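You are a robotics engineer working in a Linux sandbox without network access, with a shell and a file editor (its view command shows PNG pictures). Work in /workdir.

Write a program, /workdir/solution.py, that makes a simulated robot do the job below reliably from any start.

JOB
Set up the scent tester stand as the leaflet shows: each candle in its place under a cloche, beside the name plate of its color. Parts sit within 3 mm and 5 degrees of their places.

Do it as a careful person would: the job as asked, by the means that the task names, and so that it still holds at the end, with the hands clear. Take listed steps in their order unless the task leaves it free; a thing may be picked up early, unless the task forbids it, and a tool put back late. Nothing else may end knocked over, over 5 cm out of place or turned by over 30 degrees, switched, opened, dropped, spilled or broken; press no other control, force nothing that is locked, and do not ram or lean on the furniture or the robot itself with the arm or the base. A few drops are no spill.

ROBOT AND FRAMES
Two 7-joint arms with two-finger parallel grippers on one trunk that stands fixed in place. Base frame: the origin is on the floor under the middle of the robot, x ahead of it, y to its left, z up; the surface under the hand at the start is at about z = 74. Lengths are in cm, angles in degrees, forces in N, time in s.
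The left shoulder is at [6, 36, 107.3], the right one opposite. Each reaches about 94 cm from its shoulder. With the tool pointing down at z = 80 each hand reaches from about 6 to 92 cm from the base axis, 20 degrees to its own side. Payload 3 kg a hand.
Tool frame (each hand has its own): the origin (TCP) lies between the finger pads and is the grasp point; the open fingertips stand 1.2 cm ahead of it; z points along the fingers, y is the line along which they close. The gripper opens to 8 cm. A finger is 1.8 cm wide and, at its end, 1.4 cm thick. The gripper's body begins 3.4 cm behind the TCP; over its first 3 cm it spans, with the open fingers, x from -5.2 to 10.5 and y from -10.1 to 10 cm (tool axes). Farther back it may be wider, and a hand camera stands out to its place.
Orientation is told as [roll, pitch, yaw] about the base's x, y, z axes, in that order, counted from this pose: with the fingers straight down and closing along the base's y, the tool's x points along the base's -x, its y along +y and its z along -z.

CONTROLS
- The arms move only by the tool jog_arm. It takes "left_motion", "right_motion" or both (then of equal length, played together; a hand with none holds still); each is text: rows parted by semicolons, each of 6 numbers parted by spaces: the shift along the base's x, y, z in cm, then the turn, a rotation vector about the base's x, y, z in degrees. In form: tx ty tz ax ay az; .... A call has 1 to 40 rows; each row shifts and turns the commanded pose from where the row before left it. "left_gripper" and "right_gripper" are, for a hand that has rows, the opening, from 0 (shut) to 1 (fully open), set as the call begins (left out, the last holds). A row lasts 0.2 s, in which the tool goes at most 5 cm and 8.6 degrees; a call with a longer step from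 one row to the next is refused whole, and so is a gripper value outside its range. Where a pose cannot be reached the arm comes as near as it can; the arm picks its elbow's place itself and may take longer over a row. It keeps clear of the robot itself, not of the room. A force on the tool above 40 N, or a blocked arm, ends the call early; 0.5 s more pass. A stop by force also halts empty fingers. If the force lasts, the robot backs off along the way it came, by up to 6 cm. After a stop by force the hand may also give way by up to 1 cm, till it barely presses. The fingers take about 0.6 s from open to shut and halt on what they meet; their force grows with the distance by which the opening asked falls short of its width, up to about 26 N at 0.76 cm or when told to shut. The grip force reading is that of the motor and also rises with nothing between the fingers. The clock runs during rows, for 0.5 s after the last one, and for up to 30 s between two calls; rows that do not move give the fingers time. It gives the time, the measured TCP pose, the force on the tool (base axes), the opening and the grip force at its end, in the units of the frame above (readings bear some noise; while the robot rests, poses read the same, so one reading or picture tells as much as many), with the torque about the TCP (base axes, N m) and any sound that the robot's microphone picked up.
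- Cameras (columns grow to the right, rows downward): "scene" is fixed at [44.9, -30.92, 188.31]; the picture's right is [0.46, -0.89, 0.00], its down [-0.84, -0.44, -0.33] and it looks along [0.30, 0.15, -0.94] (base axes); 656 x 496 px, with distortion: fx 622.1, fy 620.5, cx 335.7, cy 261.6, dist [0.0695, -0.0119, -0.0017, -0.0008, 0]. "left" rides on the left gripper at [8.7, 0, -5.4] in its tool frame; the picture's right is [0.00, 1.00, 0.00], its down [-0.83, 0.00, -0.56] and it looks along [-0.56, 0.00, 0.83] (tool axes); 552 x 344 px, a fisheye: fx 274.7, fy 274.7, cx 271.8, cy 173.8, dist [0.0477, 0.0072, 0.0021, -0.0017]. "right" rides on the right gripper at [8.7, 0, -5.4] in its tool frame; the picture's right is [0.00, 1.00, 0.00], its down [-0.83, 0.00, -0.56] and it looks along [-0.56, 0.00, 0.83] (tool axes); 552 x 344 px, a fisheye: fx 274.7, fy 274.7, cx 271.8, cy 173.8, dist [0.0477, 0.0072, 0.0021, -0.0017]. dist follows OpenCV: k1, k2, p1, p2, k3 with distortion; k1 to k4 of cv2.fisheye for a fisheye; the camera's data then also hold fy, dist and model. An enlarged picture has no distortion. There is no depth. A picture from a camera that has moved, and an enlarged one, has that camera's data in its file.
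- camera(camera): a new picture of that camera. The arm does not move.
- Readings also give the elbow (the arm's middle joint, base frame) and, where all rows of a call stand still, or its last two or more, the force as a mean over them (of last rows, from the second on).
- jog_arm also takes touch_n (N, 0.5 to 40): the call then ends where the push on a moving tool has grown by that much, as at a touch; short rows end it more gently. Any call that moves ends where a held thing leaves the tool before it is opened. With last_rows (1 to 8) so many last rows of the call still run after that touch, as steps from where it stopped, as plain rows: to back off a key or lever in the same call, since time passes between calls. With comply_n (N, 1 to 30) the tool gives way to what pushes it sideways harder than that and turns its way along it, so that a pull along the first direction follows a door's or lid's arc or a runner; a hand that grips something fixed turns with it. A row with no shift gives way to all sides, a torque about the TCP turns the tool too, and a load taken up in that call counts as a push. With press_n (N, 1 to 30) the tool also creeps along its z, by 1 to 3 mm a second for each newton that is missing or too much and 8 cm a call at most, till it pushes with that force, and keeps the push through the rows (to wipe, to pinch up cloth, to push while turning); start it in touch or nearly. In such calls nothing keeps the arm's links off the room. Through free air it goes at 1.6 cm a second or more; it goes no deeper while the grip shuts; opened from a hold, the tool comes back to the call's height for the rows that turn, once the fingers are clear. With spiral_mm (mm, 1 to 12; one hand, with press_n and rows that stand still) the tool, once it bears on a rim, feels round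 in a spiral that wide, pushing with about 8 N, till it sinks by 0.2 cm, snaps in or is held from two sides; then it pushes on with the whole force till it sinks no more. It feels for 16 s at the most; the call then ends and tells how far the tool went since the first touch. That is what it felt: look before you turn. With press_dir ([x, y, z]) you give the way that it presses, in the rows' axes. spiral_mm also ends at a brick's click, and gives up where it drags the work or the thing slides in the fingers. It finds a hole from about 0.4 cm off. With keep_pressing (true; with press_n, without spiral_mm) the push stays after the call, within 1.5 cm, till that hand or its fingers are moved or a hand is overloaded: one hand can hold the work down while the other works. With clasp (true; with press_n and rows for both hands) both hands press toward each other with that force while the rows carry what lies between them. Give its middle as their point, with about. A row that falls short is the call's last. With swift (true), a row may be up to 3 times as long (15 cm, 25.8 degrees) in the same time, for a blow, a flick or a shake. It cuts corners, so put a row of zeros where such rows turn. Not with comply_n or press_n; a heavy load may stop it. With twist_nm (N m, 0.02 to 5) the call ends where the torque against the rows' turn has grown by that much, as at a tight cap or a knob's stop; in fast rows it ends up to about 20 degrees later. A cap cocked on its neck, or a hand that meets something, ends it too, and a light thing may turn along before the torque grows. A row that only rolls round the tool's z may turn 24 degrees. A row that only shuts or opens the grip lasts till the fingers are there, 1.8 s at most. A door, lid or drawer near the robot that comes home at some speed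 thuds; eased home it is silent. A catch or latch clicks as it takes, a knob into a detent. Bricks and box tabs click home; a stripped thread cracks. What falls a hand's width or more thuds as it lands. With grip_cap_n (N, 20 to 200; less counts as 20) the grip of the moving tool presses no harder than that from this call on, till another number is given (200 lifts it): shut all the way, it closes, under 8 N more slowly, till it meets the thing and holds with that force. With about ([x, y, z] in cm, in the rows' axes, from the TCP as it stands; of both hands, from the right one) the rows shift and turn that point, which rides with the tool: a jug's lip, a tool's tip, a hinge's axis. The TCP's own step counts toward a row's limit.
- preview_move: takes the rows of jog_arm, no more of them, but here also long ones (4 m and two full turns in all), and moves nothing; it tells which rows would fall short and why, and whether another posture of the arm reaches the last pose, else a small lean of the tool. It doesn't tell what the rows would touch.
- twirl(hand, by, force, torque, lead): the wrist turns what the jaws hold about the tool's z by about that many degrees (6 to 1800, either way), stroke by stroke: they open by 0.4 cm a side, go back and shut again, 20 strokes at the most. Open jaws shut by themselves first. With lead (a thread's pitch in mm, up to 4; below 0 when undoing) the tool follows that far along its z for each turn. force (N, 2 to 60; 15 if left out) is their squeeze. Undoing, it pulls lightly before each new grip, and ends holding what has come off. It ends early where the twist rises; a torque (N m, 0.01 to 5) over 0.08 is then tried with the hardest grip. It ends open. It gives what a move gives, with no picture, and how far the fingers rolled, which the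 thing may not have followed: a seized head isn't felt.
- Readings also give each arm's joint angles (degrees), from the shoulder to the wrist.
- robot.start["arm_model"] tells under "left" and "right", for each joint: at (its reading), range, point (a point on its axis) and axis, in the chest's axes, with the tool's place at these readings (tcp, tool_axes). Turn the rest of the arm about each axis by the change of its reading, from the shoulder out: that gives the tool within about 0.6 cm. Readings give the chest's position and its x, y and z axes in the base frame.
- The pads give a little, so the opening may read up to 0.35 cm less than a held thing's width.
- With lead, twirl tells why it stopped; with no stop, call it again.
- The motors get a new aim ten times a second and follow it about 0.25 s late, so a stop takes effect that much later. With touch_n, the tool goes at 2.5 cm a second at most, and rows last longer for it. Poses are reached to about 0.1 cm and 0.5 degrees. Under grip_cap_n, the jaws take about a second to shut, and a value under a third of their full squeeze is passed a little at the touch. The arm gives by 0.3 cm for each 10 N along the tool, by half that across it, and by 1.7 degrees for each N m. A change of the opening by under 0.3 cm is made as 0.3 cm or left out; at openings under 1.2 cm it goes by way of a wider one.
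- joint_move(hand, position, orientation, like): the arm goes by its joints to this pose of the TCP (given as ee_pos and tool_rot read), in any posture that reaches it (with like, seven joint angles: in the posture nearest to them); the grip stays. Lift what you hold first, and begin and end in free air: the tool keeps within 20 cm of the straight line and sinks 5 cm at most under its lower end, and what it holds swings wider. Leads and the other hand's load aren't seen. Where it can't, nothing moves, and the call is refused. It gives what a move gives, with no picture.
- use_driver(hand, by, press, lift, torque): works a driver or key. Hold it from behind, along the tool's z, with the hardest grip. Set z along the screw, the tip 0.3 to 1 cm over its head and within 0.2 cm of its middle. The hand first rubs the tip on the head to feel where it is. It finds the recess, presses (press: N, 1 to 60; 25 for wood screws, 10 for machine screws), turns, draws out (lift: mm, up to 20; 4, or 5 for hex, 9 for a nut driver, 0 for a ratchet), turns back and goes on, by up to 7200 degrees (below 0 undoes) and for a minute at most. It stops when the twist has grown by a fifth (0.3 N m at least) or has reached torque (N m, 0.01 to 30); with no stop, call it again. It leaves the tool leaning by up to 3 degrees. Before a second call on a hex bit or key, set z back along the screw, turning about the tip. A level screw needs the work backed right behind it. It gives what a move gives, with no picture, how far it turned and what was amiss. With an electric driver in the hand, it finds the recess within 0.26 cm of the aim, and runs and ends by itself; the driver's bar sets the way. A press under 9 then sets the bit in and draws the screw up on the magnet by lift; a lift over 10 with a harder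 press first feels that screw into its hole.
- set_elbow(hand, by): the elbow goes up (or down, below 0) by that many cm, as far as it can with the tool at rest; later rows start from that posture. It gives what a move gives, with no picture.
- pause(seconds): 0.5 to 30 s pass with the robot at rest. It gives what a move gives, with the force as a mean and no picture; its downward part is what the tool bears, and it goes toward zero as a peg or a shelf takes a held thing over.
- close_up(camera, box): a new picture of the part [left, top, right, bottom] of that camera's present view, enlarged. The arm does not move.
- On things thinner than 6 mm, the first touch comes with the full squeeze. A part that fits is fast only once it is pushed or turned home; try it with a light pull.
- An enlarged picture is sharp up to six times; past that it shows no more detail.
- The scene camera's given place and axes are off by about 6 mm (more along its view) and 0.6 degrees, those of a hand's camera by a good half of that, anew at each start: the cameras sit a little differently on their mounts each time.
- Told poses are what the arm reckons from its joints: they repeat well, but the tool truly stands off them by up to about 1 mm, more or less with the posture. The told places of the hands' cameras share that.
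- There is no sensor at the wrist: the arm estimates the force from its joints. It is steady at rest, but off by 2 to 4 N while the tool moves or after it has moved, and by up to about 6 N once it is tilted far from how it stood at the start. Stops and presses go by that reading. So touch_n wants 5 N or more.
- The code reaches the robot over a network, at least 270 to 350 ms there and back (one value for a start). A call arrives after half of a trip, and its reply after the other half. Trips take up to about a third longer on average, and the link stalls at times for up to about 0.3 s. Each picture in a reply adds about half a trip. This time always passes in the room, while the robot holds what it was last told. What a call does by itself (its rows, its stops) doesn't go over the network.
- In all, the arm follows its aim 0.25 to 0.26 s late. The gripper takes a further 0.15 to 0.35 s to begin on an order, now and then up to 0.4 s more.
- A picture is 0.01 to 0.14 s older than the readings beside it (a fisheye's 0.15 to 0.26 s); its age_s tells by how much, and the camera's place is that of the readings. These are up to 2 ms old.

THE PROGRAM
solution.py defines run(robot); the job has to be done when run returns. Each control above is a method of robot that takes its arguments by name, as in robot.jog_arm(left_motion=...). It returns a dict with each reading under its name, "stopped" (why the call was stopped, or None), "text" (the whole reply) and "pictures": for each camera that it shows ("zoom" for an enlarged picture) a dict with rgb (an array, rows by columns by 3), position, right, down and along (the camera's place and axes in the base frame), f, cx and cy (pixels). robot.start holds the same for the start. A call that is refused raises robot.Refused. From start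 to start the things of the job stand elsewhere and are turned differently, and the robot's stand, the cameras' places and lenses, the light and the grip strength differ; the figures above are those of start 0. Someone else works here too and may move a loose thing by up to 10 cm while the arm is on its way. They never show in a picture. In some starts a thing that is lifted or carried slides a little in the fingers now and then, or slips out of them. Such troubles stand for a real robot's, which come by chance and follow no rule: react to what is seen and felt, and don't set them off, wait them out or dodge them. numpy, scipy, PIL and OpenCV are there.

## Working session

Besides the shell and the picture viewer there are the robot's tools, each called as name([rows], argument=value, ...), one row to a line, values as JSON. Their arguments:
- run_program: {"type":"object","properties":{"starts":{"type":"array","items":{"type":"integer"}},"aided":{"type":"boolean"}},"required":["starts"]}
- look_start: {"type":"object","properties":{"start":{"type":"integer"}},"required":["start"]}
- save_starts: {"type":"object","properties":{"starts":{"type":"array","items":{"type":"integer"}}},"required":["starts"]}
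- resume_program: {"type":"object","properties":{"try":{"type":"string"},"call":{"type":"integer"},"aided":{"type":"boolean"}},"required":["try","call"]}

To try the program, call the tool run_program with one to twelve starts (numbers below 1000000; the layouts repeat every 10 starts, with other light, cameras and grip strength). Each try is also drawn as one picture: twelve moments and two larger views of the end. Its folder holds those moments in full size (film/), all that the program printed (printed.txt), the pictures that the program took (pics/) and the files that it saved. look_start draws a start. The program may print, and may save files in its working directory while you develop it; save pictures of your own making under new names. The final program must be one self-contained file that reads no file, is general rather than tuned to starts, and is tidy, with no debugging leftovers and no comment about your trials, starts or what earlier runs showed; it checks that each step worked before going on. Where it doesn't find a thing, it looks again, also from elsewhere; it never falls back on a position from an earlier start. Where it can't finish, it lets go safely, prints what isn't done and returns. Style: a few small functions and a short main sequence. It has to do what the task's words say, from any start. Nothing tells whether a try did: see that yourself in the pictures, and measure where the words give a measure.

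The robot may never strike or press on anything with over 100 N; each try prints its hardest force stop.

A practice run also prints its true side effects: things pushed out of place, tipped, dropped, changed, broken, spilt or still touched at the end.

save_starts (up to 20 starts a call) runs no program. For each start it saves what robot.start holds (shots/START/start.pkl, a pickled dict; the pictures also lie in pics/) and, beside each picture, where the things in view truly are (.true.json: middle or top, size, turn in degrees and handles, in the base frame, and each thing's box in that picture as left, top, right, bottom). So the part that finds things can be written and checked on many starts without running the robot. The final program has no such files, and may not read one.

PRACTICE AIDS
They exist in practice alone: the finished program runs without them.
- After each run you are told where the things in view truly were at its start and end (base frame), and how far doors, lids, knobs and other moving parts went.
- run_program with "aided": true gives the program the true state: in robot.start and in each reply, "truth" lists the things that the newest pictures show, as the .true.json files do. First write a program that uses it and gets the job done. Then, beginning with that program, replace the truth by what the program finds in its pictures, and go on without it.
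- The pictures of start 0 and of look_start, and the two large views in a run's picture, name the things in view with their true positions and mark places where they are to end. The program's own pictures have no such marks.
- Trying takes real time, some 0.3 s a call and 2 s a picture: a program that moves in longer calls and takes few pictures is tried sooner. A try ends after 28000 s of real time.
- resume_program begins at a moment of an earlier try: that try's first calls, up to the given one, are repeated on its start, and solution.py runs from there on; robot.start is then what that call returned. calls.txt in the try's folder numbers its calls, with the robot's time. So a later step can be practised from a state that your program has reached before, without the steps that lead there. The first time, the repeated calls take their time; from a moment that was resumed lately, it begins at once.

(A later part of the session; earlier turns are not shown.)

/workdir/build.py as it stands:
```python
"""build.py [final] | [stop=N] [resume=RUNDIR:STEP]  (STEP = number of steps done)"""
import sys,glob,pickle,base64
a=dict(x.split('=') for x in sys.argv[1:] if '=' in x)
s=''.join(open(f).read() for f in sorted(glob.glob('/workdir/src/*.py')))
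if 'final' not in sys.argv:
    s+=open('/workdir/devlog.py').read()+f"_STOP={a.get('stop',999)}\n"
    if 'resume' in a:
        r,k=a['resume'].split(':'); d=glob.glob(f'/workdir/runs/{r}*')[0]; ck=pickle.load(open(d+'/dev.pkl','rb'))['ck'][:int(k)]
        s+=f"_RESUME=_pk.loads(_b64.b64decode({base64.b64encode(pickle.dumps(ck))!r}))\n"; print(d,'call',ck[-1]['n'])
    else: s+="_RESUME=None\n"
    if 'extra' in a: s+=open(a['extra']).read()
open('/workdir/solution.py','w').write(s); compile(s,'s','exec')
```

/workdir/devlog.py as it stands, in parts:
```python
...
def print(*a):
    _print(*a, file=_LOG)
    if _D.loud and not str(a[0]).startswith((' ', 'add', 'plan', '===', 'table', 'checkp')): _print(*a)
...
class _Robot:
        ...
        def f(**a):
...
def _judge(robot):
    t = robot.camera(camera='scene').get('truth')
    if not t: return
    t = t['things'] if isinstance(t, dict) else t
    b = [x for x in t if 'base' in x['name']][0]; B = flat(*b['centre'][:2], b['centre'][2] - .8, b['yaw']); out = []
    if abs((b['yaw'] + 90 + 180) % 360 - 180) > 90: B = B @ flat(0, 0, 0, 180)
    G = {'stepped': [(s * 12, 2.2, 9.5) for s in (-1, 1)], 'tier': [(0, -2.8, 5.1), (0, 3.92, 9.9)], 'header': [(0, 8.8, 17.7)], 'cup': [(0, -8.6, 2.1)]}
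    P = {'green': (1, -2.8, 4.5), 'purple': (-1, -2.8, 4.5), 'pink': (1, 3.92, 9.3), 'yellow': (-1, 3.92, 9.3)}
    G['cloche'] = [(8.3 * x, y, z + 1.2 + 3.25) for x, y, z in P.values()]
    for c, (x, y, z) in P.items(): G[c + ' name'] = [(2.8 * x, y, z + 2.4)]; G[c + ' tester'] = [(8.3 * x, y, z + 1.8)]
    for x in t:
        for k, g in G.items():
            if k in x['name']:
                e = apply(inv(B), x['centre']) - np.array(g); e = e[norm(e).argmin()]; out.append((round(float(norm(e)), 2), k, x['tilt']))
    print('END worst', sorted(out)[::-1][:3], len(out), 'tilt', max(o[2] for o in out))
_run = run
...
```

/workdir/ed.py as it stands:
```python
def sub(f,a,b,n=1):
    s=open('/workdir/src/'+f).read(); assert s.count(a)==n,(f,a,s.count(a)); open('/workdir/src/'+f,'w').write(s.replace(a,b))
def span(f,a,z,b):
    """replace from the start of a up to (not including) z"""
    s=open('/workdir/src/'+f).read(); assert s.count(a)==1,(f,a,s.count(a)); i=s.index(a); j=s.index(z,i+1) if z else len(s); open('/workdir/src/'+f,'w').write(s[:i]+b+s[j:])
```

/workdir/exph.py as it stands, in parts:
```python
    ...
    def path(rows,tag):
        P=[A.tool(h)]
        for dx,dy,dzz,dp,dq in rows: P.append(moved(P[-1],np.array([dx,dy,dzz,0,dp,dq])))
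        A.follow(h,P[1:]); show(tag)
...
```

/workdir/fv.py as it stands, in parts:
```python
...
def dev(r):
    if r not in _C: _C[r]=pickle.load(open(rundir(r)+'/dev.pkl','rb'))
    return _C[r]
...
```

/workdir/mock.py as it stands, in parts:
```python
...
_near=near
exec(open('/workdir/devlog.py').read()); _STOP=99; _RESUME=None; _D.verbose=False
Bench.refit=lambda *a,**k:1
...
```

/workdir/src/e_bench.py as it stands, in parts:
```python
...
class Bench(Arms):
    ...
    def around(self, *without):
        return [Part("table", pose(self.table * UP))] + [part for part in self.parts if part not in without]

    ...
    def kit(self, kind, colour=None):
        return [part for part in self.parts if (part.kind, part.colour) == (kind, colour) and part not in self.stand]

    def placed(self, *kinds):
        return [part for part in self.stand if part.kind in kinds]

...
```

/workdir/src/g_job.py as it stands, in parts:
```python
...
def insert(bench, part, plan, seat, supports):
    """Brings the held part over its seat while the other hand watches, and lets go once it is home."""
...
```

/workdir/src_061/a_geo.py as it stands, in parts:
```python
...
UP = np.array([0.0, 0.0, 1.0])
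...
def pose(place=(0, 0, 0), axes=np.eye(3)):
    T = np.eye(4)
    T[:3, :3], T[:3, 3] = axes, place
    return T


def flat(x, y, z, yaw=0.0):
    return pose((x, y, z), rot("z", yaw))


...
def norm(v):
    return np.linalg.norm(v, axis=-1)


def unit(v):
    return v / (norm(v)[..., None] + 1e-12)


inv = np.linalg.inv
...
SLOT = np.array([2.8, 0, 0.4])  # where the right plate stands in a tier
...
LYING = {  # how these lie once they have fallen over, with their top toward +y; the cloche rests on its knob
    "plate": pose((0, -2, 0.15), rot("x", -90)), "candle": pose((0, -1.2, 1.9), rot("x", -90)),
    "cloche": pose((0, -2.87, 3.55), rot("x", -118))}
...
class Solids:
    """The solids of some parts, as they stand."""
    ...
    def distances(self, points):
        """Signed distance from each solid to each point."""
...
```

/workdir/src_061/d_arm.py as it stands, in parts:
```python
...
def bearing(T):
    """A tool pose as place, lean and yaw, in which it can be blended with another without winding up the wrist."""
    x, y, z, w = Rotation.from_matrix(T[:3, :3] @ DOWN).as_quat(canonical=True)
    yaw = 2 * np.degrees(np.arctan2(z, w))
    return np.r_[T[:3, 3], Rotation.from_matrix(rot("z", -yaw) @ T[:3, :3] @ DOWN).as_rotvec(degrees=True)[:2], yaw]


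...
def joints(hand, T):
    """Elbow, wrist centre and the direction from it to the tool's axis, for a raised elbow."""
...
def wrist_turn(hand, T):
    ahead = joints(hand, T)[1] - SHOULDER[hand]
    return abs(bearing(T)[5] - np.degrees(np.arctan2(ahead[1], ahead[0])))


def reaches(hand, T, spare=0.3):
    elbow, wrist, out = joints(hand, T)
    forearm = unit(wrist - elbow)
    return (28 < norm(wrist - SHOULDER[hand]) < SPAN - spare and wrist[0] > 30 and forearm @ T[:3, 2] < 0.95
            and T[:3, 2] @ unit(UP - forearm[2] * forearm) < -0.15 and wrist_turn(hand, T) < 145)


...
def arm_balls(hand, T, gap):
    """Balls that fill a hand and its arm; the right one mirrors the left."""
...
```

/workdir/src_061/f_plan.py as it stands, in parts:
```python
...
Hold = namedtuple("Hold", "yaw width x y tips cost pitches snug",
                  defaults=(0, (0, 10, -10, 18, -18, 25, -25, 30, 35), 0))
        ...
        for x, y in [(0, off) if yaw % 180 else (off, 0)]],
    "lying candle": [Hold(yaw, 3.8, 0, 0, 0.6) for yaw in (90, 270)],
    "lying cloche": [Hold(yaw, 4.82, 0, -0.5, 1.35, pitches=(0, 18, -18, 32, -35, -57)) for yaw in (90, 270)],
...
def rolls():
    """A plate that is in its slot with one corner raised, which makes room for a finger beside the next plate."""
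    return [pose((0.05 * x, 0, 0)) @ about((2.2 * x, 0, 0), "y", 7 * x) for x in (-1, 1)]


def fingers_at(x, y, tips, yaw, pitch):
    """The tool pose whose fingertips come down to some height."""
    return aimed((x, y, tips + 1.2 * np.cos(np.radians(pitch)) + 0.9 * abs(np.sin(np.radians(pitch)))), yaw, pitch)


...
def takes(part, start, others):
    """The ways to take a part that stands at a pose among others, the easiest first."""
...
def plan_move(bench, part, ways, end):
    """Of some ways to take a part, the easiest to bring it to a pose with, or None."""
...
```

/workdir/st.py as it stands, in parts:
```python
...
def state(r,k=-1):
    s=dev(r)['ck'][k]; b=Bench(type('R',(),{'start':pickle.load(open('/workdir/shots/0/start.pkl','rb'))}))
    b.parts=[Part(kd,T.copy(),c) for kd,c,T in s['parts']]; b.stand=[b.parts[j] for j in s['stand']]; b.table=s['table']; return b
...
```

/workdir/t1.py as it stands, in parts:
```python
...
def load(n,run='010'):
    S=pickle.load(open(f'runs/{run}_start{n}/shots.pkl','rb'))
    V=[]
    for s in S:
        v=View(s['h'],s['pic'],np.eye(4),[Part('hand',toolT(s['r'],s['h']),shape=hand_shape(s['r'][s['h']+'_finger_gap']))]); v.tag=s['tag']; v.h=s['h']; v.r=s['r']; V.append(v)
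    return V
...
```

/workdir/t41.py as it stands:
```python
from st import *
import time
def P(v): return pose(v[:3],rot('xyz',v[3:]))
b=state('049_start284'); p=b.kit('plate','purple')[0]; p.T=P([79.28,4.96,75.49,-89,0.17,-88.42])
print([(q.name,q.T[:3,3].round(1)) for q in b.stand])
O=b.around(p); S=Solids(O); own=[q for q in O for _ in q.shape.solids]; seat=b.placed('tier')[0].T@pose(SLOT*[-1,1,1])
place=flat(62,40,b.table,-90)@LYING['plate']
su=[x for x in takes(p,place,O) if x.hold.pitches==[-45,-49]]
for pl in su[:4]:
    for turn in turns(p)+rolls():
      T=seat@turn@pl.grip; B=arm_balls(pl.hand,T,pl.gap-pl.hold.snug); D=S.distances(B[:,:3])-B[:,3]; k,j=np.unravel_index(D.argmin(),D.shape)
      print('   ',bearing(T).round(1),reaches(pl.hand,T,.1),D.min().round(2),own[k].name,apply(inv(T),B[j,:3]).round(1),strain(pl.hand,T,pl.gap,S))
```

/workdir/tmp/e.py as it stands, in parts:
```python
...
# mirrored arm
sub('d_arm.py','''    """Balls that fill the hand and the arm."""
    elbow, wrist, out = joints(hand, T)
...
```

```bash
cd /workdir; for f in t31.py t32.py t34.py t35.py t36.py; do echo "## $f"; cut -c1-260 $f | head -14; done; diff src_048/f_plan.py src_049/f_plan.py | head -80
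```

```text
## t31.py
from t30 import *
import collections
def why2(b,p,loose=True):
    others=[o for o in b.around(p) if loose or not (o.round and o not in b.stand)]+[Part('plate',p.T)]; S=Solids(others); own=[q for q in others for _ in q.shape.solids]; res=[]; far=0
    rest=resting('plate',p.T)
    for hand in HANDS:
      for hold in HOLDS[posture('plate',p.T)]:
        for pitch in hold.pitches:
            P0=p.T@inv(rest)@fingers_at(hold.x,hold.y,hold.tips,hold.yaw,pitch); gap=max(hold.width+.8,2)
            if not reaches(hand,P0,.1): far+=1; continue
            w=[]
            for i,P in enumerate([above(P0,d) for d in (0,1.5,4,8,12)]):
                B=arm_balls(hand,drawn_in(hand,P),gap); D=S.distances(B[:,:3])-B[:,3]; k,j=np.unravel_index(D.argmin(),D.shape)
                w.append((round(float(D.min()),2),own[k].name,i,apply(inv(P),B[j,:3]).round(1).tolist()))
## t32.py
from t30 import *
def dbg(bench,part):
    oth=bench.around(part); others, points = Solids(oth), part.points(); own=[q for q in oth+[part] for _ in q.shape.solids]
    solids, middle = Solids(oth + [part]), np.r_[points[:, :2].mean(0), points[:, 2].min()]
    for angle in yaw_of(part.T) + np.arange(0, 360, 30):
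        way = rot("z", angle)[:, 0]; length=5
        swept = points + np.linspace(0.5 * way, length * way, 10)[:, None] + 0.5 * UP
        if others.distance(swept).min() < 0.1: continue
        res=[]
        for hand, turn, pitch in product(HANDS, range(0, 360, 30), (0, 15, -15, 30, -30,45,-45)):
            T = fingers_at(*middle - (((middle - points) @ way).max() + 2) * way, angle + turn, pitch)
            if T[:3, 2] @ way < 0.1 and reaches(hand,T,.1):
                w=[]
                for i,P in enumerate([above(T,d+.3) for d in (0,1.5,4,8,12)]):
## t34.py
from dv import *
pink=Part('plate',pose((5.6,0,0))); S=Solids([pink])
for th in (7,8):
  for tips in (2.2,2.4,2.7,3.0):
    out=[]
    for pitch in (0,-18,-30):
      for gap in (4.35,4.8):
        T=about((-2.2,0,0),'y',-th)@fingers_at(0,0,tips,90,pitch)
        B=gripper(gap)[1]; B=np.c_[apply(T,B[:,:3]),B[:,3]]
        c=apply(T,[(x,s*(gap/2+1.4),z) for x in np.linspace(-.9,.9,19) for s in(-1,1) for z in np.linspace(-.7,1.2,20)])
        out.append((round(float(S.room(B).min()),2),round(float(S.distance(c).min()),2)))
    print(th,tips,out)
## t35.py
from fv import *
r='049_start288'
D=dev(r)
seat=np.array([70.7,-28.1,86.5])
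ims=[]
for i in range(242,257):
    fr,P,V,O,_=loadfit(r,i)
    for v in V:
        px=v.project(seat[None])[0]
        if not v.holds(px[None],-30)[0]: continue
        s=norm(v.project(seat[None]+[0,0,0])[0]-v.project(seat[None]+[0,5,0])[0]); s=max(s,norm(px-v.project(seat[None]+[5,0,0])[0]))*1.3
        im=cv2.getRectSubPix(v.image,(int(2*s),int(2*s)),tuple(map(float,px)))
        im=np.clip(cv2.resize(im,(260,260))*1.5,0,255).astype(np.uint8)
        cv2.putText(im,f"f{i} #{v.lens['call']} {v.hand[0]}",(3,16),0,.55,(255,255,0),2); cv2.circle(im,(130,130),3,(0,255,255),-1)
## t36.py
"""header extraction stats + where slips happen"""
import glob,re,sys
for d in sorted(sum((glob.glob(f'runs/{r}_*') for r in sys.argv[1:]),[])):
    L=[re.sub(' +',' ',l).strip() for l in open(d+'/log.txt')]
    for i,l in enumerate(L):
        if l.startswith('plan header') and '12.2' in l and not L[i+1].startswith('plan'):
            t0=re.search(r'tool0 \[(.*?)\]',l)[1].split(); J=[]; res=''
            for m in L[i+1:i+25]:
                x=re.match(r'#\d+ jog r \[(.*?)\] F \[(.*?)\] gap (\S+)',m)
                if x: J.append((x[1].split(', '),x[2].split(', '),x[3]))
                if 'STOP' in m and not res: res=m[m.index('row'):][:75]
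                if 'measure header' in m or 'Trying' in m: break
            print(d[5:].replace('start',''),'y',t0[1],'p',t0[3],'n',len(J)-1,'| last',J[-2][0][0],J[-2][0][2],'F',*J[-2][1],'g',J[0][2],J[-2][2],'->',J[-1][2],res)
6,7c6,16
< # what it costs, and the pitches that the tool may have.
< Hold = namedtuple("Hold", "yaw width x y tips cost pitches", defaults=(0, (0, 10, -10, 18, -18, 25, -25, 30, 35)))
---
> # what it costs, the pitches that the tool may have, and by how much less the fingers open to let go than to take.
> Hold = namedtuple("Hold", "yaw width x y tips cost pitches snug",
>                   defaults=(0, (0, 10, -10, 18, -18, 25, -25, 30, 35), 0))
> 
> 
> def plate_holds(width):
>     """Holds on a plate that stands on an edge of some width: by its faces, or by its two upright edges."""
>     by_faces = [Hold(yaw, 0.3, 0, 0, tips, 1 + tips ** 2 / 2) for yaw in (0, 180) for tips in (1.1, 1.8, 2.4, 3)]
>     return by_faces + [Hold(90, width, 0, 0, tips, 1 + tips ** 2 / 2, snug=0.55) for tips in (1.1, 1.8, 2.4, 3, 3.4)]
> 
> 
12,13c21
<     "plate": [Hold(yaw, width, 0, 0, tips, 1.5 * tips) for yaw, width in ((0, 0.3), (180, 0.3), (90, 4.4))
<               for tips in (1.1, 1.8, 2.4)],
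---
>     "plate": plate_holds(4.4), "plate on its head": plate_holds(4.4), "plate on its side": plate_holds(4),
17,21c25,28
<     # The first, slanting holds on a lying plate can bring it to its slot; the others can only turn it.
<     "lying plate": [Hold(90, 4.4, 0, y, 0.08, y, [-45, -49]) for y in (0, 1, 1.95)] + [
<         Hold(yaw, 4.4 if yaw % 180 else 4, x, y, 0.08, abs(x + y)) for yaw in (0, 90, 180, 270)
<         for x, y in ((0, 0), *([(0, -1), (0, 1)] if yaw % 180 else [(-1, 0), (1, 0)]))],
<     "upended plate": [Hold(yaw, 0.3, 0, 0, tips, tips) for yaw in (0, 180) for tips in (1.1, 1.8, 2.4, 3)],
---
>     # The first, slanting holds on a lying plate can stand it up; the others can only move and turn it.
>     "lying plate": [Hold(90, 4.4, 0, y, 0.08, y, [-45, -49]) for y in (0, 1)] + [
>         Hold(yaw, 4.4 if yaw % 180 else 4, x, y, 0.08, abs(x + y)) for yaw in (0, 90, 180, 270) for off in (0, -1, 1, -2, 2)
>         for x, y in [(0, off) if yaw % 180 else (off, 0)]],
51,52c58,59
<     """A plate with one corner in its slot, from where it falls home. So a finger stays above the next plate."""
<     return [pose((-0.1 * x, 0, 0.3)) @ about((2.2 * x, 0, 0), "y", 15 * x) for x in (-1, 1)]
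---
>     """A plate that is in its slot with one corner raised, which makes room for a finger beside the next plate."""
>     return [pose((0.05 * x, 0, 0)) @ about((2.2 * x, 0, 0), "y", 7 * x) for x in (-1, 1)]
74c81
<     costs = [strain(hand, T @ turn @ grip, gap, solids) + 30 * (1 - turn[2, 2]) + 2 * turn[2, 3] for turn in options]
---
>     costs = [strain(hand, T @ turn @ grip, gap, solids) + 30 * (1 - turn[2, 2]) + 4 * turn[2, 3] for turn in options]
96a104,105
>     elif upended(part.kind, end):
>         options = topples(part)
99,100d107
<     elif posture(part.kind, part.T) == "upended plate":
<         options = topples(part)
103c110,111
<             turn, cost = easiest(plan.hand, end, options, plan.grip, plan.gap, Solids(bench.around(part)))
---
>             gap = plan.gap - plan.hold.snug
>             turn, cost = easiest(plan.hand, end, options, plan.grip, gap, Solids(bench.around(part)))
116,119c124,127
<     others, points, options = Solids(bench.around(part)), part.points(), []
<     solids, middle = Solids(bench.around(part) + [part]), np.r_[points[:, :2].mean(0), points[:, 2].min()]
<     for angle, length in product(yaw_of(part.T) + np.arange(0, 360, 30), (5, 10)):
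<         way = rot("z", angle)[:, 0]
---
>     others, things, points, options = Solids(bench.around(part)), Solids(bench.around(part)[1:]), part.points(), []
>     solids, middle = Solids(bench.around(part) + [part]), points.mean(0)
>     for angle, length, offset in product(yaw_of(part.T) + np.arange(0, 360, 30), (4, 9), (0, -1.5, 1.5)):
>         way, aside = rot("z", angle).T[:2]
123,125c131,136
<         gain = min(Solids(bench.around(part)[1:]).distance(middle + length * way + 5 * UP)[0], 12) - swept[-1, 0, 0] / 4
<         for hand, turn, pitch in product(HANDS, range(0, 360, 90), (0, 15, -15, 30, -30)):
<             T = fingers_at(*middle - (((middle - points) @ way).max() + 2) * way, angle + turn, pitch)
---
>         gain = min(things.distance(middle + length * way + 5 * UP)[0], 12) - swept[-1, 0, 0] / 4 - abs(offset)
>         rear = min(points[np.abs((points - middle) @ aside - offset) < 1], key=lambda point: point @ way)
>         spot = (middle + offset * aside + ((rear - middle) @ way) * way)[:2]
>         tips = max(points[:, 2].min(), rear[2] - 0.5) if part.kind == "plate" else points[:, 2].min()
>         for hand, turn, pitch, back in product(HANDS, range(0, 360, 90), (0, 15, -15, 30, -30, -45), (1.2, 2)):
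>             T = fingers_at(*spot - back * way[:2], tips, angle + turn, pitch)
127c138
<                 end = shifted(T, (length + 1) * way)
---
>                 end = shifted(T, (length + back - 1) * way)
129c140
<                 options.append((cost + abs(pitch) / 30 - gain, hand, T, end))
---
```

```bash
cd /workdir && cat > /tmp/e1.py <<'EOF'
import sys; sys.path.insert(0,'/workdir')
from ed import *
span('f_plan.py','    # The first, slanting holds on a lying plate','    "lying candle"','''    # The first, slanting holds on a lying plate can bring it to its slot; the others can only move and turn it.
    "lying plate": [Hold(90, 4.4, 0, y, 0.08, y, [-45, -49], 0.55) for y in (0, 1, 1.5)] + [
        Hold(yaw, 4.4 if yaw % 180 else 4, *((0, off) if yaw % 180 else (off, 0)), 0.08, abs(off))
        for yaw in (0, 90, 180, 270) for off in (0, -1, 1, -2, 2)],
''')
EOF
python /tmp/e1.py; python t41.py | tail -12
cat > t42.py <<'EOF'
# can a lying plate at a good place reach each seat, in the layouts of run 049?
from st import *
for s in (282,283,287,290,291):
    r=f'049_start{s}'; out=[]
    for k,c,ti,x in ((7,'green',0,1),(8,'purple',0,-1),(9,'pink',1,1),(10,'yellow',1,-1)):
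        ck=dev(r)['ck']; k=max(i for i,q in enumerate(ck) if not any(q['parts'][j][:2]==('plate',c) for j in q['stand']))
        b=state(r,k); p=b.kit('plate',c)[0]
        for q in b.placed('plate'): q.care=3
        seat=b.placed('tier')[ti].T@pose(SLOT*[x,1,1]); res=None
        for y in (42,):
            p.T=flat(62,y,b.table,-90)@LYING['plate']; O=[q for q in b.around(p) if q in b.stand or not q.round]; b.parts=O[1:]+[p]
            su=[w for w in takes(p,p.T,O) if w.hold.pitches==[-45,-49]]; pl=plan_move(b,p,su,seat)
            out.append((c,pl and (round(pl.cost,1),pl.hold.y,bearing(seat@pl.end@pl.grip)[3:5].round().tolist())))
    print(s,b.stand[0].T[:2,3].round(1),out)
EOF
python t42.py
```

```text
    [ 62.9 -11.3  80.8   0.1 -45.1  -0.9] False -0.16 tier [ 0.6 -3.5  0.9] inf
    [ 62.9 -11.   81.1  -7.7 -44.9   2. ] False -0.33 tier [0.6 3.5 0.9] inf
    [ 62.9 -11.6  81.1   7.9 -44.9  -3.8] True -0.33 tier [ 0.6 -3.5  0.9] inf
    [ 62.9 -11.3  80.8   0.1 -41.1  -0.9] True -0.17 tier [0.6 3.5 0.9] inf
    [ 62.9 -11.   81.1  -7.5 -40.9   1.7] False -0.34 tier [0.6 3.5 0.9] inf
    [ 62.9 -11.6  81.1   7.7 -40.9  -3.5] True -0.34 tier [ 0.6 -3.5  0.9] inf
    [ 62.9 -11.3  81.8   0.1 -45.1  -0.9] True -0.1 green plate [-0.6 -3.5  0.9] inf
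    [ 62.9 -10.9  82.1  -7.7 -44.9   2. ] False 0.09 green plate [-0.6 -3.5  0.9] inf
    [ 62.9 -11.7  82.1   7.9 -44.9  -3.8] True -0.1 green plate [-0.6 -3.1  0.9] inf
    [ 62.9 -11.3  81.8   0.1 -41.1  -0.9] True -0.1 green plate [-0.6 -3.5  0.9] inf
    [ 62.9 -10.9  82.1  -7.5 -40.9   1.7] False 0.08 green plate [-0.6 -3.5  0.9] inf
    [ 62.9 -11.7  82.1   7.7 -40.9  -3.5] True -0.1 green plate [-0.6 -3.1  0.9] inf
282 [65.4 -8.2] [('green', (np.float64(5.2), 1, [0.0, -46.0])), ('purple', None), ('pink', (np.float64(5.1), 1, [0.0, -45.0])), ('yellow', (np.float64(9.3), 1, [-8.0, -41.0]))]
283 [ 66.8 -15.5] [('green', (np.float64(5.2), 1, [0.0, -46.0])), ('purple', (np.float64(9.3), 1, [-7.0, -41.0])), ('pink', (np.float64(5.1), 1, [-0.0, -45.0])), ('yellow', (np.float64(9.0), 1, [-8.0, -45.0]))]
287 [ 67.1 -19. ] [('green', (np.float64(5.2), 1, [0.0, -46.0])), ('purple', (np.float64(9.0), 1, [-8.0, -45.0])), ('pink', (np.float64(5.2), 1, [-0.0, -45.0])), ('yellow', (np.float64(9.0), 1, [-8.0, -45.0]))]
290 [ 66.7 -13.9] [('green', (np.float64(5.2), 1, [0.0, -46.0])), ('purple', None), ('pink', (np.float64(5.1), 1, [-0.0, -45.0])), ('yellow', (np.float64(9.0), 1, [-8.0, -45.0]))]
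291 [ 66.7 -10. ] [('green', (np.float64(5.1), 1, [0.0, -44.0])), ('purple', None), ('pink', (np.float64(5.1), 1, [-0.0, -45.0])), ('yellow', (np.float64(9.3), 1, [-7.0, -41.0]))]
```

```bash
cd /workdir && cat > t41.py <<'EOF'
from st import *
for s in (282,290,291):
    r=f'049_start{s}'; c='purple'; ck=dev(r)['ck']; k=max(i for i,q in enumerate(ck) if not any(q['parts'][j][:2]==('plate',c) for j in q['stand']))
    b=state(r,k); p=b.kit('plate',c)[0]; seat=b.placed('tier')[0].T@pose(SLOT*[-1,1,1]); O=b.around(p); S=Solids(O); own=[q for q in O for _ in q.shape.solids]
    for y in (1,1.5):
      for pitch in (-45,-49):
        grip=inv(LYING['plate'])@fingers_at(0,y,.08,90,pitch)
        T=seat@rolls()[0]@grip; el,w,out=joints('left',T); f=unit(w-el); B=arm_balls('left',T,4.65); D=S.distances(B[:,:3])-B[:,3]; k,j=np.unravel_index(D.argmin(),D.shape)
        print(s,y,pitch,round(f@T[:3,2],3),round(T[:3,2]@unit(UP-f[2]*f),3),round(wrist_turn('left',T)),D.min().round(2),own[k].name)
EOF
python t41.py; grep -h -B1 -A12 "plan purple plate.*(90.0, 4.4, 0.0, [01].0, 0.08.* 16.82" runs/048_start272/log.txt | grep " q l" | tail -2;  python - <<'EOF'
import pickle
s=pickle.load(open('/workdir/shots/0/start.pkl','rb'))
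print([j['range'] for j in s['arm_model']['left']['joints']] if 'joints' in s['arm_model']['left'] else s['arm_model']['left'])
EOF
```

```text
282 1 -45 0.916 -0.022 44 0.09 green plate
282 1 -49 0.93 -0.077 43 0.08 green plate
282 1.5 -45 0.916 -0.026 44 0.14 green plate
282 1.5 -49 0.929 -0.081 43 0.13 green plate
290 1 -45 0.916 -0.076 43 0.09 green plate
290 1 -49 0.925 -0.136 43 0.08 green plate
290 1.5 -45 0.916 -0.08 43 0.14 green plate
290 1.5 -49 0.924 -0.14 43 0.13 green plate
291 1 -45 0.931 -0.025 40 0.09 green plate
291 1 -49 0.941 -0.083 40 0.08 green plate
291 1.5 -45 0.931 -0.029 40 0.14 green plate
291 1.5 -49 0.941 -0.088 40 0.13 green plate
{'at': [15.87, -11.8, 5.96, 131.72, 1.4, 59.94, 20.95], 'range': [[-164.0, 164.0], [-99.0, 99.0], [-164.0, 164.0], [6.0, 174.0], [-164.0, 164.0], [-33.0, 179.0], [-209.0, 119.0]], 'point': [[6.0, 36.0, 0.0], [6.0, 36.0, 0.0], [-0.21, 37.77, 30.93], [7.28, 34.75, 32.61], [42.1, 21.16, 20.57], [42.1, 21.16, 20.57], [50.33, 18.0, 9.88]], 'axis': [[0.0, 0.0, -1.0], [0.2735, 0.9619, 0.0], [0.1967, -0.0559, -0.9789], [0.3698, 0.9289, 0.0212], [-0.8087, 0.3105, 0.4996], [0.3585, 0.9335, 0.0], [-0.0014, 0.0005, 1.0]], 'slides': [False, False, False, False, False, False, False], 'tcp': [50.35, 17.99, -0.12], 'tool_axes': [[-1.0, 0.0009, -0.0014], [0.0009, 1.0, -0.0005], [0.0014, -0.0005, -1.0]]}
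```

```bash
cd /workdir && cat > /tmp/e1.py <<'EOF'
import sys; sys.path.insert(0,'/workdir')
from ed import *
sub('d_arm.py','forearm[2] * forearm) < -0.15 and','forearm[2] * forearm) < -spare / 2 and')
s=open('/workdir/devlog.py').read()
s=s.replace("out.append((round(float(norm(e)), 2), k, x['tilt']))","out.append((round(float(norm(e)), 2), k, x['tilt']))\n                if k == 'cloche': print('  cloche err', e)")
open('/workdir/devlog.py','w').write(s)
EOF
python /tmp/e1.py; python t42.py; cat mk.sh; (time sh mk.sh 0 7) 2>&1 | tail -30 | cut -c1-200; cat x4.py
```

```text
282 [65.4 -8.2] [('green', (np.float64(5.2), 1, [0.0, -46.0])), ('purple', (np.float64(10.3), 1, [-8.0, -41.0])), ('pink', (np.float64(5.1), 1, [0.0, -45.0])), ('yellow', (np.float64(9.3), 1, [-8.0, -41.0]))]
283 [ 66.8 -15.5] [('green', (np.float64(5.2), 1, [0.0, -46.0])), ('purple', (np.float64(10.0), 1, [-8.0, -45.0])), ('pink', (np.float64(5.1), 1, [-0.0, -45.0])), ('yellow', (np.float64(9.0), 1, [-8.0, -45.0]))]
287 [ 67.1 -19. ] [('green', (np.float64(5.2), 1, [0.0, -46.0])), ('purple', (np.float64(9.3), 1, [-8.0, -41.0])), ('pink', (np.float64(5.2), 1, [-0.0, -45.0])), ('yellow', (np.float64(9.0), 1, [-8.0, -45.0]))]
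290 [ 66.7 -13.9] [('green', (np.float64(5.2), 1, [0.0, -46.0])), ('purple', (np.float64(10.0), 1, [-8.0, -45.0])), ('pink', (np.float64(5.1), 1, [-0.0, -45.0])), ('yellow', (np.float64(9.0), 1, [-8.0, -45.0]))]
291 [ 66.7 -10. ] [('green', (np.float64(5.1), 1, [0.0, -44.0])), ('purple', (np.float64(10.3), 1, [-7.0, -41.0])), ('pink', (np.float64(5.1), 1, [-0.0, -45.0])), ('yellow', (np.float64(9.3), 1, [-7.0, -41.0]))]
export OMP_NUM_THREADS=1 OPENBLAS_NUM_THREADS=1
printf '%s\n' "$@" | xargs -P2 -I{} sh -c 'timeout 280 python /workdir/mock.py {} > /tmp/mock{}.out 2>&1'
for n in "$@"; do echo "--- $n: $(grep -v checkpoints /tmp/mock$n.out | tail -3) $(grep -o 'cpu=.*' /tmp/mock$n.out)"; done
--- 0:                                                ^^^^^^
AttributeError: 'NoneType' object has no attribute 'T' 
--- 7:                                                ^^^^^^
AttributeError: 'NoneType' object has no attribute 'T' 

real	0m1.682s
user	0m3.201s
sys	0m0.085s

_KINDS = {'plate': (1, 2, 2)}; _LAST = 'yellow plate'
_rng = np.random.default_rng(int(_tm.time() * 1e6) % 99991); _left = {}; _carry0 = carry; _D.verbose = False
def carry(b, part, hand, goal, far=False, **o):
    if far and part.kind in _KINDS and b.load and len(b.stand) >= 6 and goal[2, 3] > b.table + 6.5:
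        n = _left.setdefault(part, int(_rng.choice(_KINDS[part.kind])))
        if n:
            _left[part] -= 1; grip = inv(part.T) @ b.tool(hand); legs = b.low_way(hand, drawn_in(hand, goal @ grip), part)
            u = _rng.uniform(-0.25, 1.08); k = int(np.clip(u, 0, 1) * len(legs[1]))
            if k: b.glide(hand, legs[0], legs[1][:k], pace=2.5)
            b.glide(hand, moved(b.tool(hand), np.r_[_rng.normal(size=2) * .15, 0, _rng.normal(size=3) * 1.5]), pace=1)
            part.T = b.tool(hand) @ inv(grip); b.set_gap(hand, b.gap(hand) + 1.2); b.load = None
            raise Trouble(f'INJ {part.name} u={u:.2f} at {part.T[:3, 3].round()}')
    return _carry0(b, part, hand, goal, far, **o)
_install0 = install
def install(b, part, *a):
    _D.loud = False
    try: r = _install0(b, part, *a)
    except Stuck as e:
        _print('SKIP', e); print('SKIP', e); b.lost = []; b.parts.remove(part); let_go(b); r = None; _D.depth = 0
    if part.name == _LAST: raise SystemExit
    return r
```

```bash
cd /workdir && python build.py && cat mock.py | head -70; tail -12 /tmp/mock0.out
```

```text
"""kinematic mock: python mock.py LAYOUT"""
import sys,glob,pickle,time,os
n=int(sys.argv[1]); os.makedirs(f'/tmp/mock{n}',exist_ok=True); os.chdir(f'/tmp/mock{n}')
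for f in sorted(glob.glob('/workdir/src/*.py')): exec(compile(open(f).read(),f,'exec'),globals())
start=pickle.load(open(f'/workdir/shots/{n}/start.pkl','rb'))
ck=pickle.load(open(f'/workdir/runs/013_start10{n}/dev.pkl','rb'))['ck'][0]
class Fake:
    Refused=ValueError
    def __init__(s):
        s.start=start; s.r={k:v for k,v in start.items()}; s.T={h:pose(start[h+'_ee_pos'],rot('xyz',start[h+'_tool_rot'])@DOWN) for h in HANDS}; s.b=None
    def jog_arm(s,**a):
        h='left' if 'left_motion' in a else 'right'; b=s.b; worst=(9,None); wa=9
        if h+'_gripper' in a: s.r[h+'_finger_gap']=max(a[h+'_gripper']*8,getattr(s,'width',0) if a[h+'_gripper']==0 else 0)
        if h+'_gripper' in a: s.r[h+'_gripper_force']=20*(a[h+'_gripper']==0)
        others=[p for p in b.around() if p is not getattr(s,'held',None)]; S=Solids(others); own=[p for p in others for _ in p.shape.solids]
        ob=arm_balls(OTHER[h],b.tool(OTHER[h]),b.gap(OTHER[h]))[::3]
        for row in a[h+'_motion'].split(';'):
            d=np.array(row.split(),float); assert norm(d[:3])<=5 and norm(d[3:])<=8.6,d
            s.T[h]=moved(s.T[h],d); s.r['t']+=.2
            if norm(d)>.3:
                B=arm_balls(h,s.T[h],s.r[h+'_finger_gap']); r=S.room(B); wa=min(wa,apart(B[::3],ob))
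                if r.min()<worst[0]: worst=(r.min(),own[r.argmin()].name,s.T[h][:3,3].round(1))
                if not reaches(h,s.T[h],-.1): print('  !unreach',h,bearing(s.T[h]))
        if worst[0]<0: print('  !near',h,worst)
        if wa<1: print('  !arms',h,round(wa,1),s.T[h][:3,3])
        s.r[h+'_ee_pos']=s.T[h][:3,3]; s.r[h+'_tool_rot']=Rotation.from_matrix(s.T[h][:3,:3]@DOWN).as_euler('xyz',degrees=True); s.r['stopped']=None
        return dict(s.r)
F=Fake()
def survey(b):
    b.parts=[Part(k,T,c) for k,c,T in ck['parts']]; b.stand=[b.parts[0]]; b.table=ck['table']; F.b=b
    for p in b.parts: p.T=flat(*p.T[:2,3],b.table+FOOT.get(p.kind,0),yaw_of(p.T))
    b.kit('header')[0].T[0,3]=90.9
Bench.survey=survey
Bench.look=lambda *a,**k:None
Bench.review=lambda *a,**k:None
Bench.refit=lambda *a,**k:1
Bench.measure=lambda b,part,hand,supports=(),*a,**k:dict.fromkeys([part,*supports],1)
_pick=pick
def pick(b,part,plan,*a):
    F.held=part; F.width=plan.hold.width; return _pick(b,part,plan,*a)
_near=near
exec(open('/workdir/devlog.py').read()); _STOP=99; _RESUME=None; _D.verbose=False
Bench.refit=lambda *a,**k:1
Bench.measure=lambda b,part,hand,supports=(),*a,**k:dict.fromkeys([part,*supports],1)
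near=lambda p,g,*a:True if not (a==(0.2,0.35) or a==(1,) or a==(0.3,)) else _near(p,g,*a)
_judge=lambda r:None
faults=lambda b,parts:(b.look_over(parts),([],[p for p in parts if p.kind=='plate' and not hasattr(p,'n'+str(len(b.stand))) and not setattr(p,'n'+str(len(b.stand)),1) and not setattr(p,'T',p.seat()@about((0,0,0),'x',7*(-1)**n))]))[1]
fit=lambda f,parts,*a:dict.fromkeys(parts,1)
run(F)
def why(part,T,hands=HANDS,holds=None,pitches=(0,10,-10,18,-18,25,-25,30,35),without=()):
    b=F.b; others=b.around(part,*without)+[Part(part.kind,T)]; S=Solids(others); own=[p for p in others for _ in p.shape.solids]
    for hand,hold,pitch in product(hands,holds or HOLDS[part.kind],pitches):
        height = hold.tips + 1.2 * np.cos(np.radians(pitch)) + 0.9 * abs(np.sin(np.radians(pitch)))
        grip, gap = aimed((hold.x, hold.y, height), hold.yaw, pitch), max(hold.width + 0.8, 2); res=[]
        for turn in turns(part):
            P0=T@turn@grip
            if not reaches(hand,P0,.1): continue
            w=[]
            for i,P in enumerate([above(P0,d) for d in (0,1.5,4,8,12)]):
                B=arm_balls(hand,drawn_in(hand,P),gap); D=S.distances(B[:,:3])-B[:,3]; k,j=np.unravel_index(D.argmin(),D.shape)
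                w.append((round(float(D.min()),2),own[k].name,i,apply(inv(P),B[j,:3]).round(1).tolist(),round(float(bearing(P0)[5]))))
            res.append(min(w))
        if res: _print(hand,hold.yaw,hold.tips,pitch,max(res))
if len(sys.argv)>2: b=F.b; base=b.stand[0]; exec(sys.argv[2])
~~~~~^^^^^^^^^^^^^^^^^^^^^^^^^^^^^^^^^^^^^^^^^^^^^^^^^^^^^^^
  File "/workdir/src/e_bench.py", line 172, in likeliest
    weight *= self.credible(part, nearest(views, part), others)
                                  ~~~~~~~^^^^^^^^^^^^^
  File "/workdir/src/e_bench.py", line 43, in nearest
    return sorted(views, key=lambda view: norm(view.T[:3, 3] - part.T[:3, 3]))[:6]
           ~~~~~~^^^^^^^^^^^^^^^^^^^^^^^^^^^^^^^^^^^^^^^^^^^^^^^^^^^^^^^^^^^^^
  File "/workdir/src/e_bench.py", line 43, in <lambda>
    return sorted(views, key=lambda view: norm(view.T[:3, 3] - part.T[:3, 3]))[:6]
                                               ^^^^^^
AttributeError: 'NoneType' object has no attribute 'T'
```

```bash
cd /workdir && sed -i 's/^Bench.review=lambda/Bench.likeliest=lambda *a,**k:1\nBench.review=lambda/' mock.py && (time sh mk.sh 0 7) 2>&1 | tail -12 | cut -c1-200; grep -h "!" /tmp/mock0.out /tmp/mock7.out /tmp/mock0/log.txt /tmp/mock7/log.txt | cut -c1-120 | head; python build.py; cp -r src src_062
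```

```text
--- 0: Nudge pink plate ('right', array([ 68.15, -16.71,  88.16,   0.  , -25.  ,   0.  ]), array([ 69.25, -16.71,  88.16]))
Nudge yellow plate ('right', array([ 68.15, -11.11,  88.16,   0.  , -25.  ,   0.  ]), array([ 69.25, -11.11,  88.16]))
The stand is set up. 
--- 7: Nudge pink plate ('right', array([ 72.49, -21.85,  88.56,   0.  , -25.  ,   0.  ]), array([ 71.39, -21.85,  88.56]))
Nudge yellow plate ('right', array([ 72.49, -16.25,  88.56,   0.  , -25.  ,   0.  ]), array([ 71.39, -16.25,  88.56]))
The stand is set up. 

real	1m16.666s
user	2m26.584s
sys	0m0.107s
  !near right (np.float64(-0.3999621217046098), 'base', array([ 62.5, -13.4,  76.2]))
  !near right (np.float64(-0.4000345781982361), 'base', array([ 65.3, -19.1,  76.3]))
```

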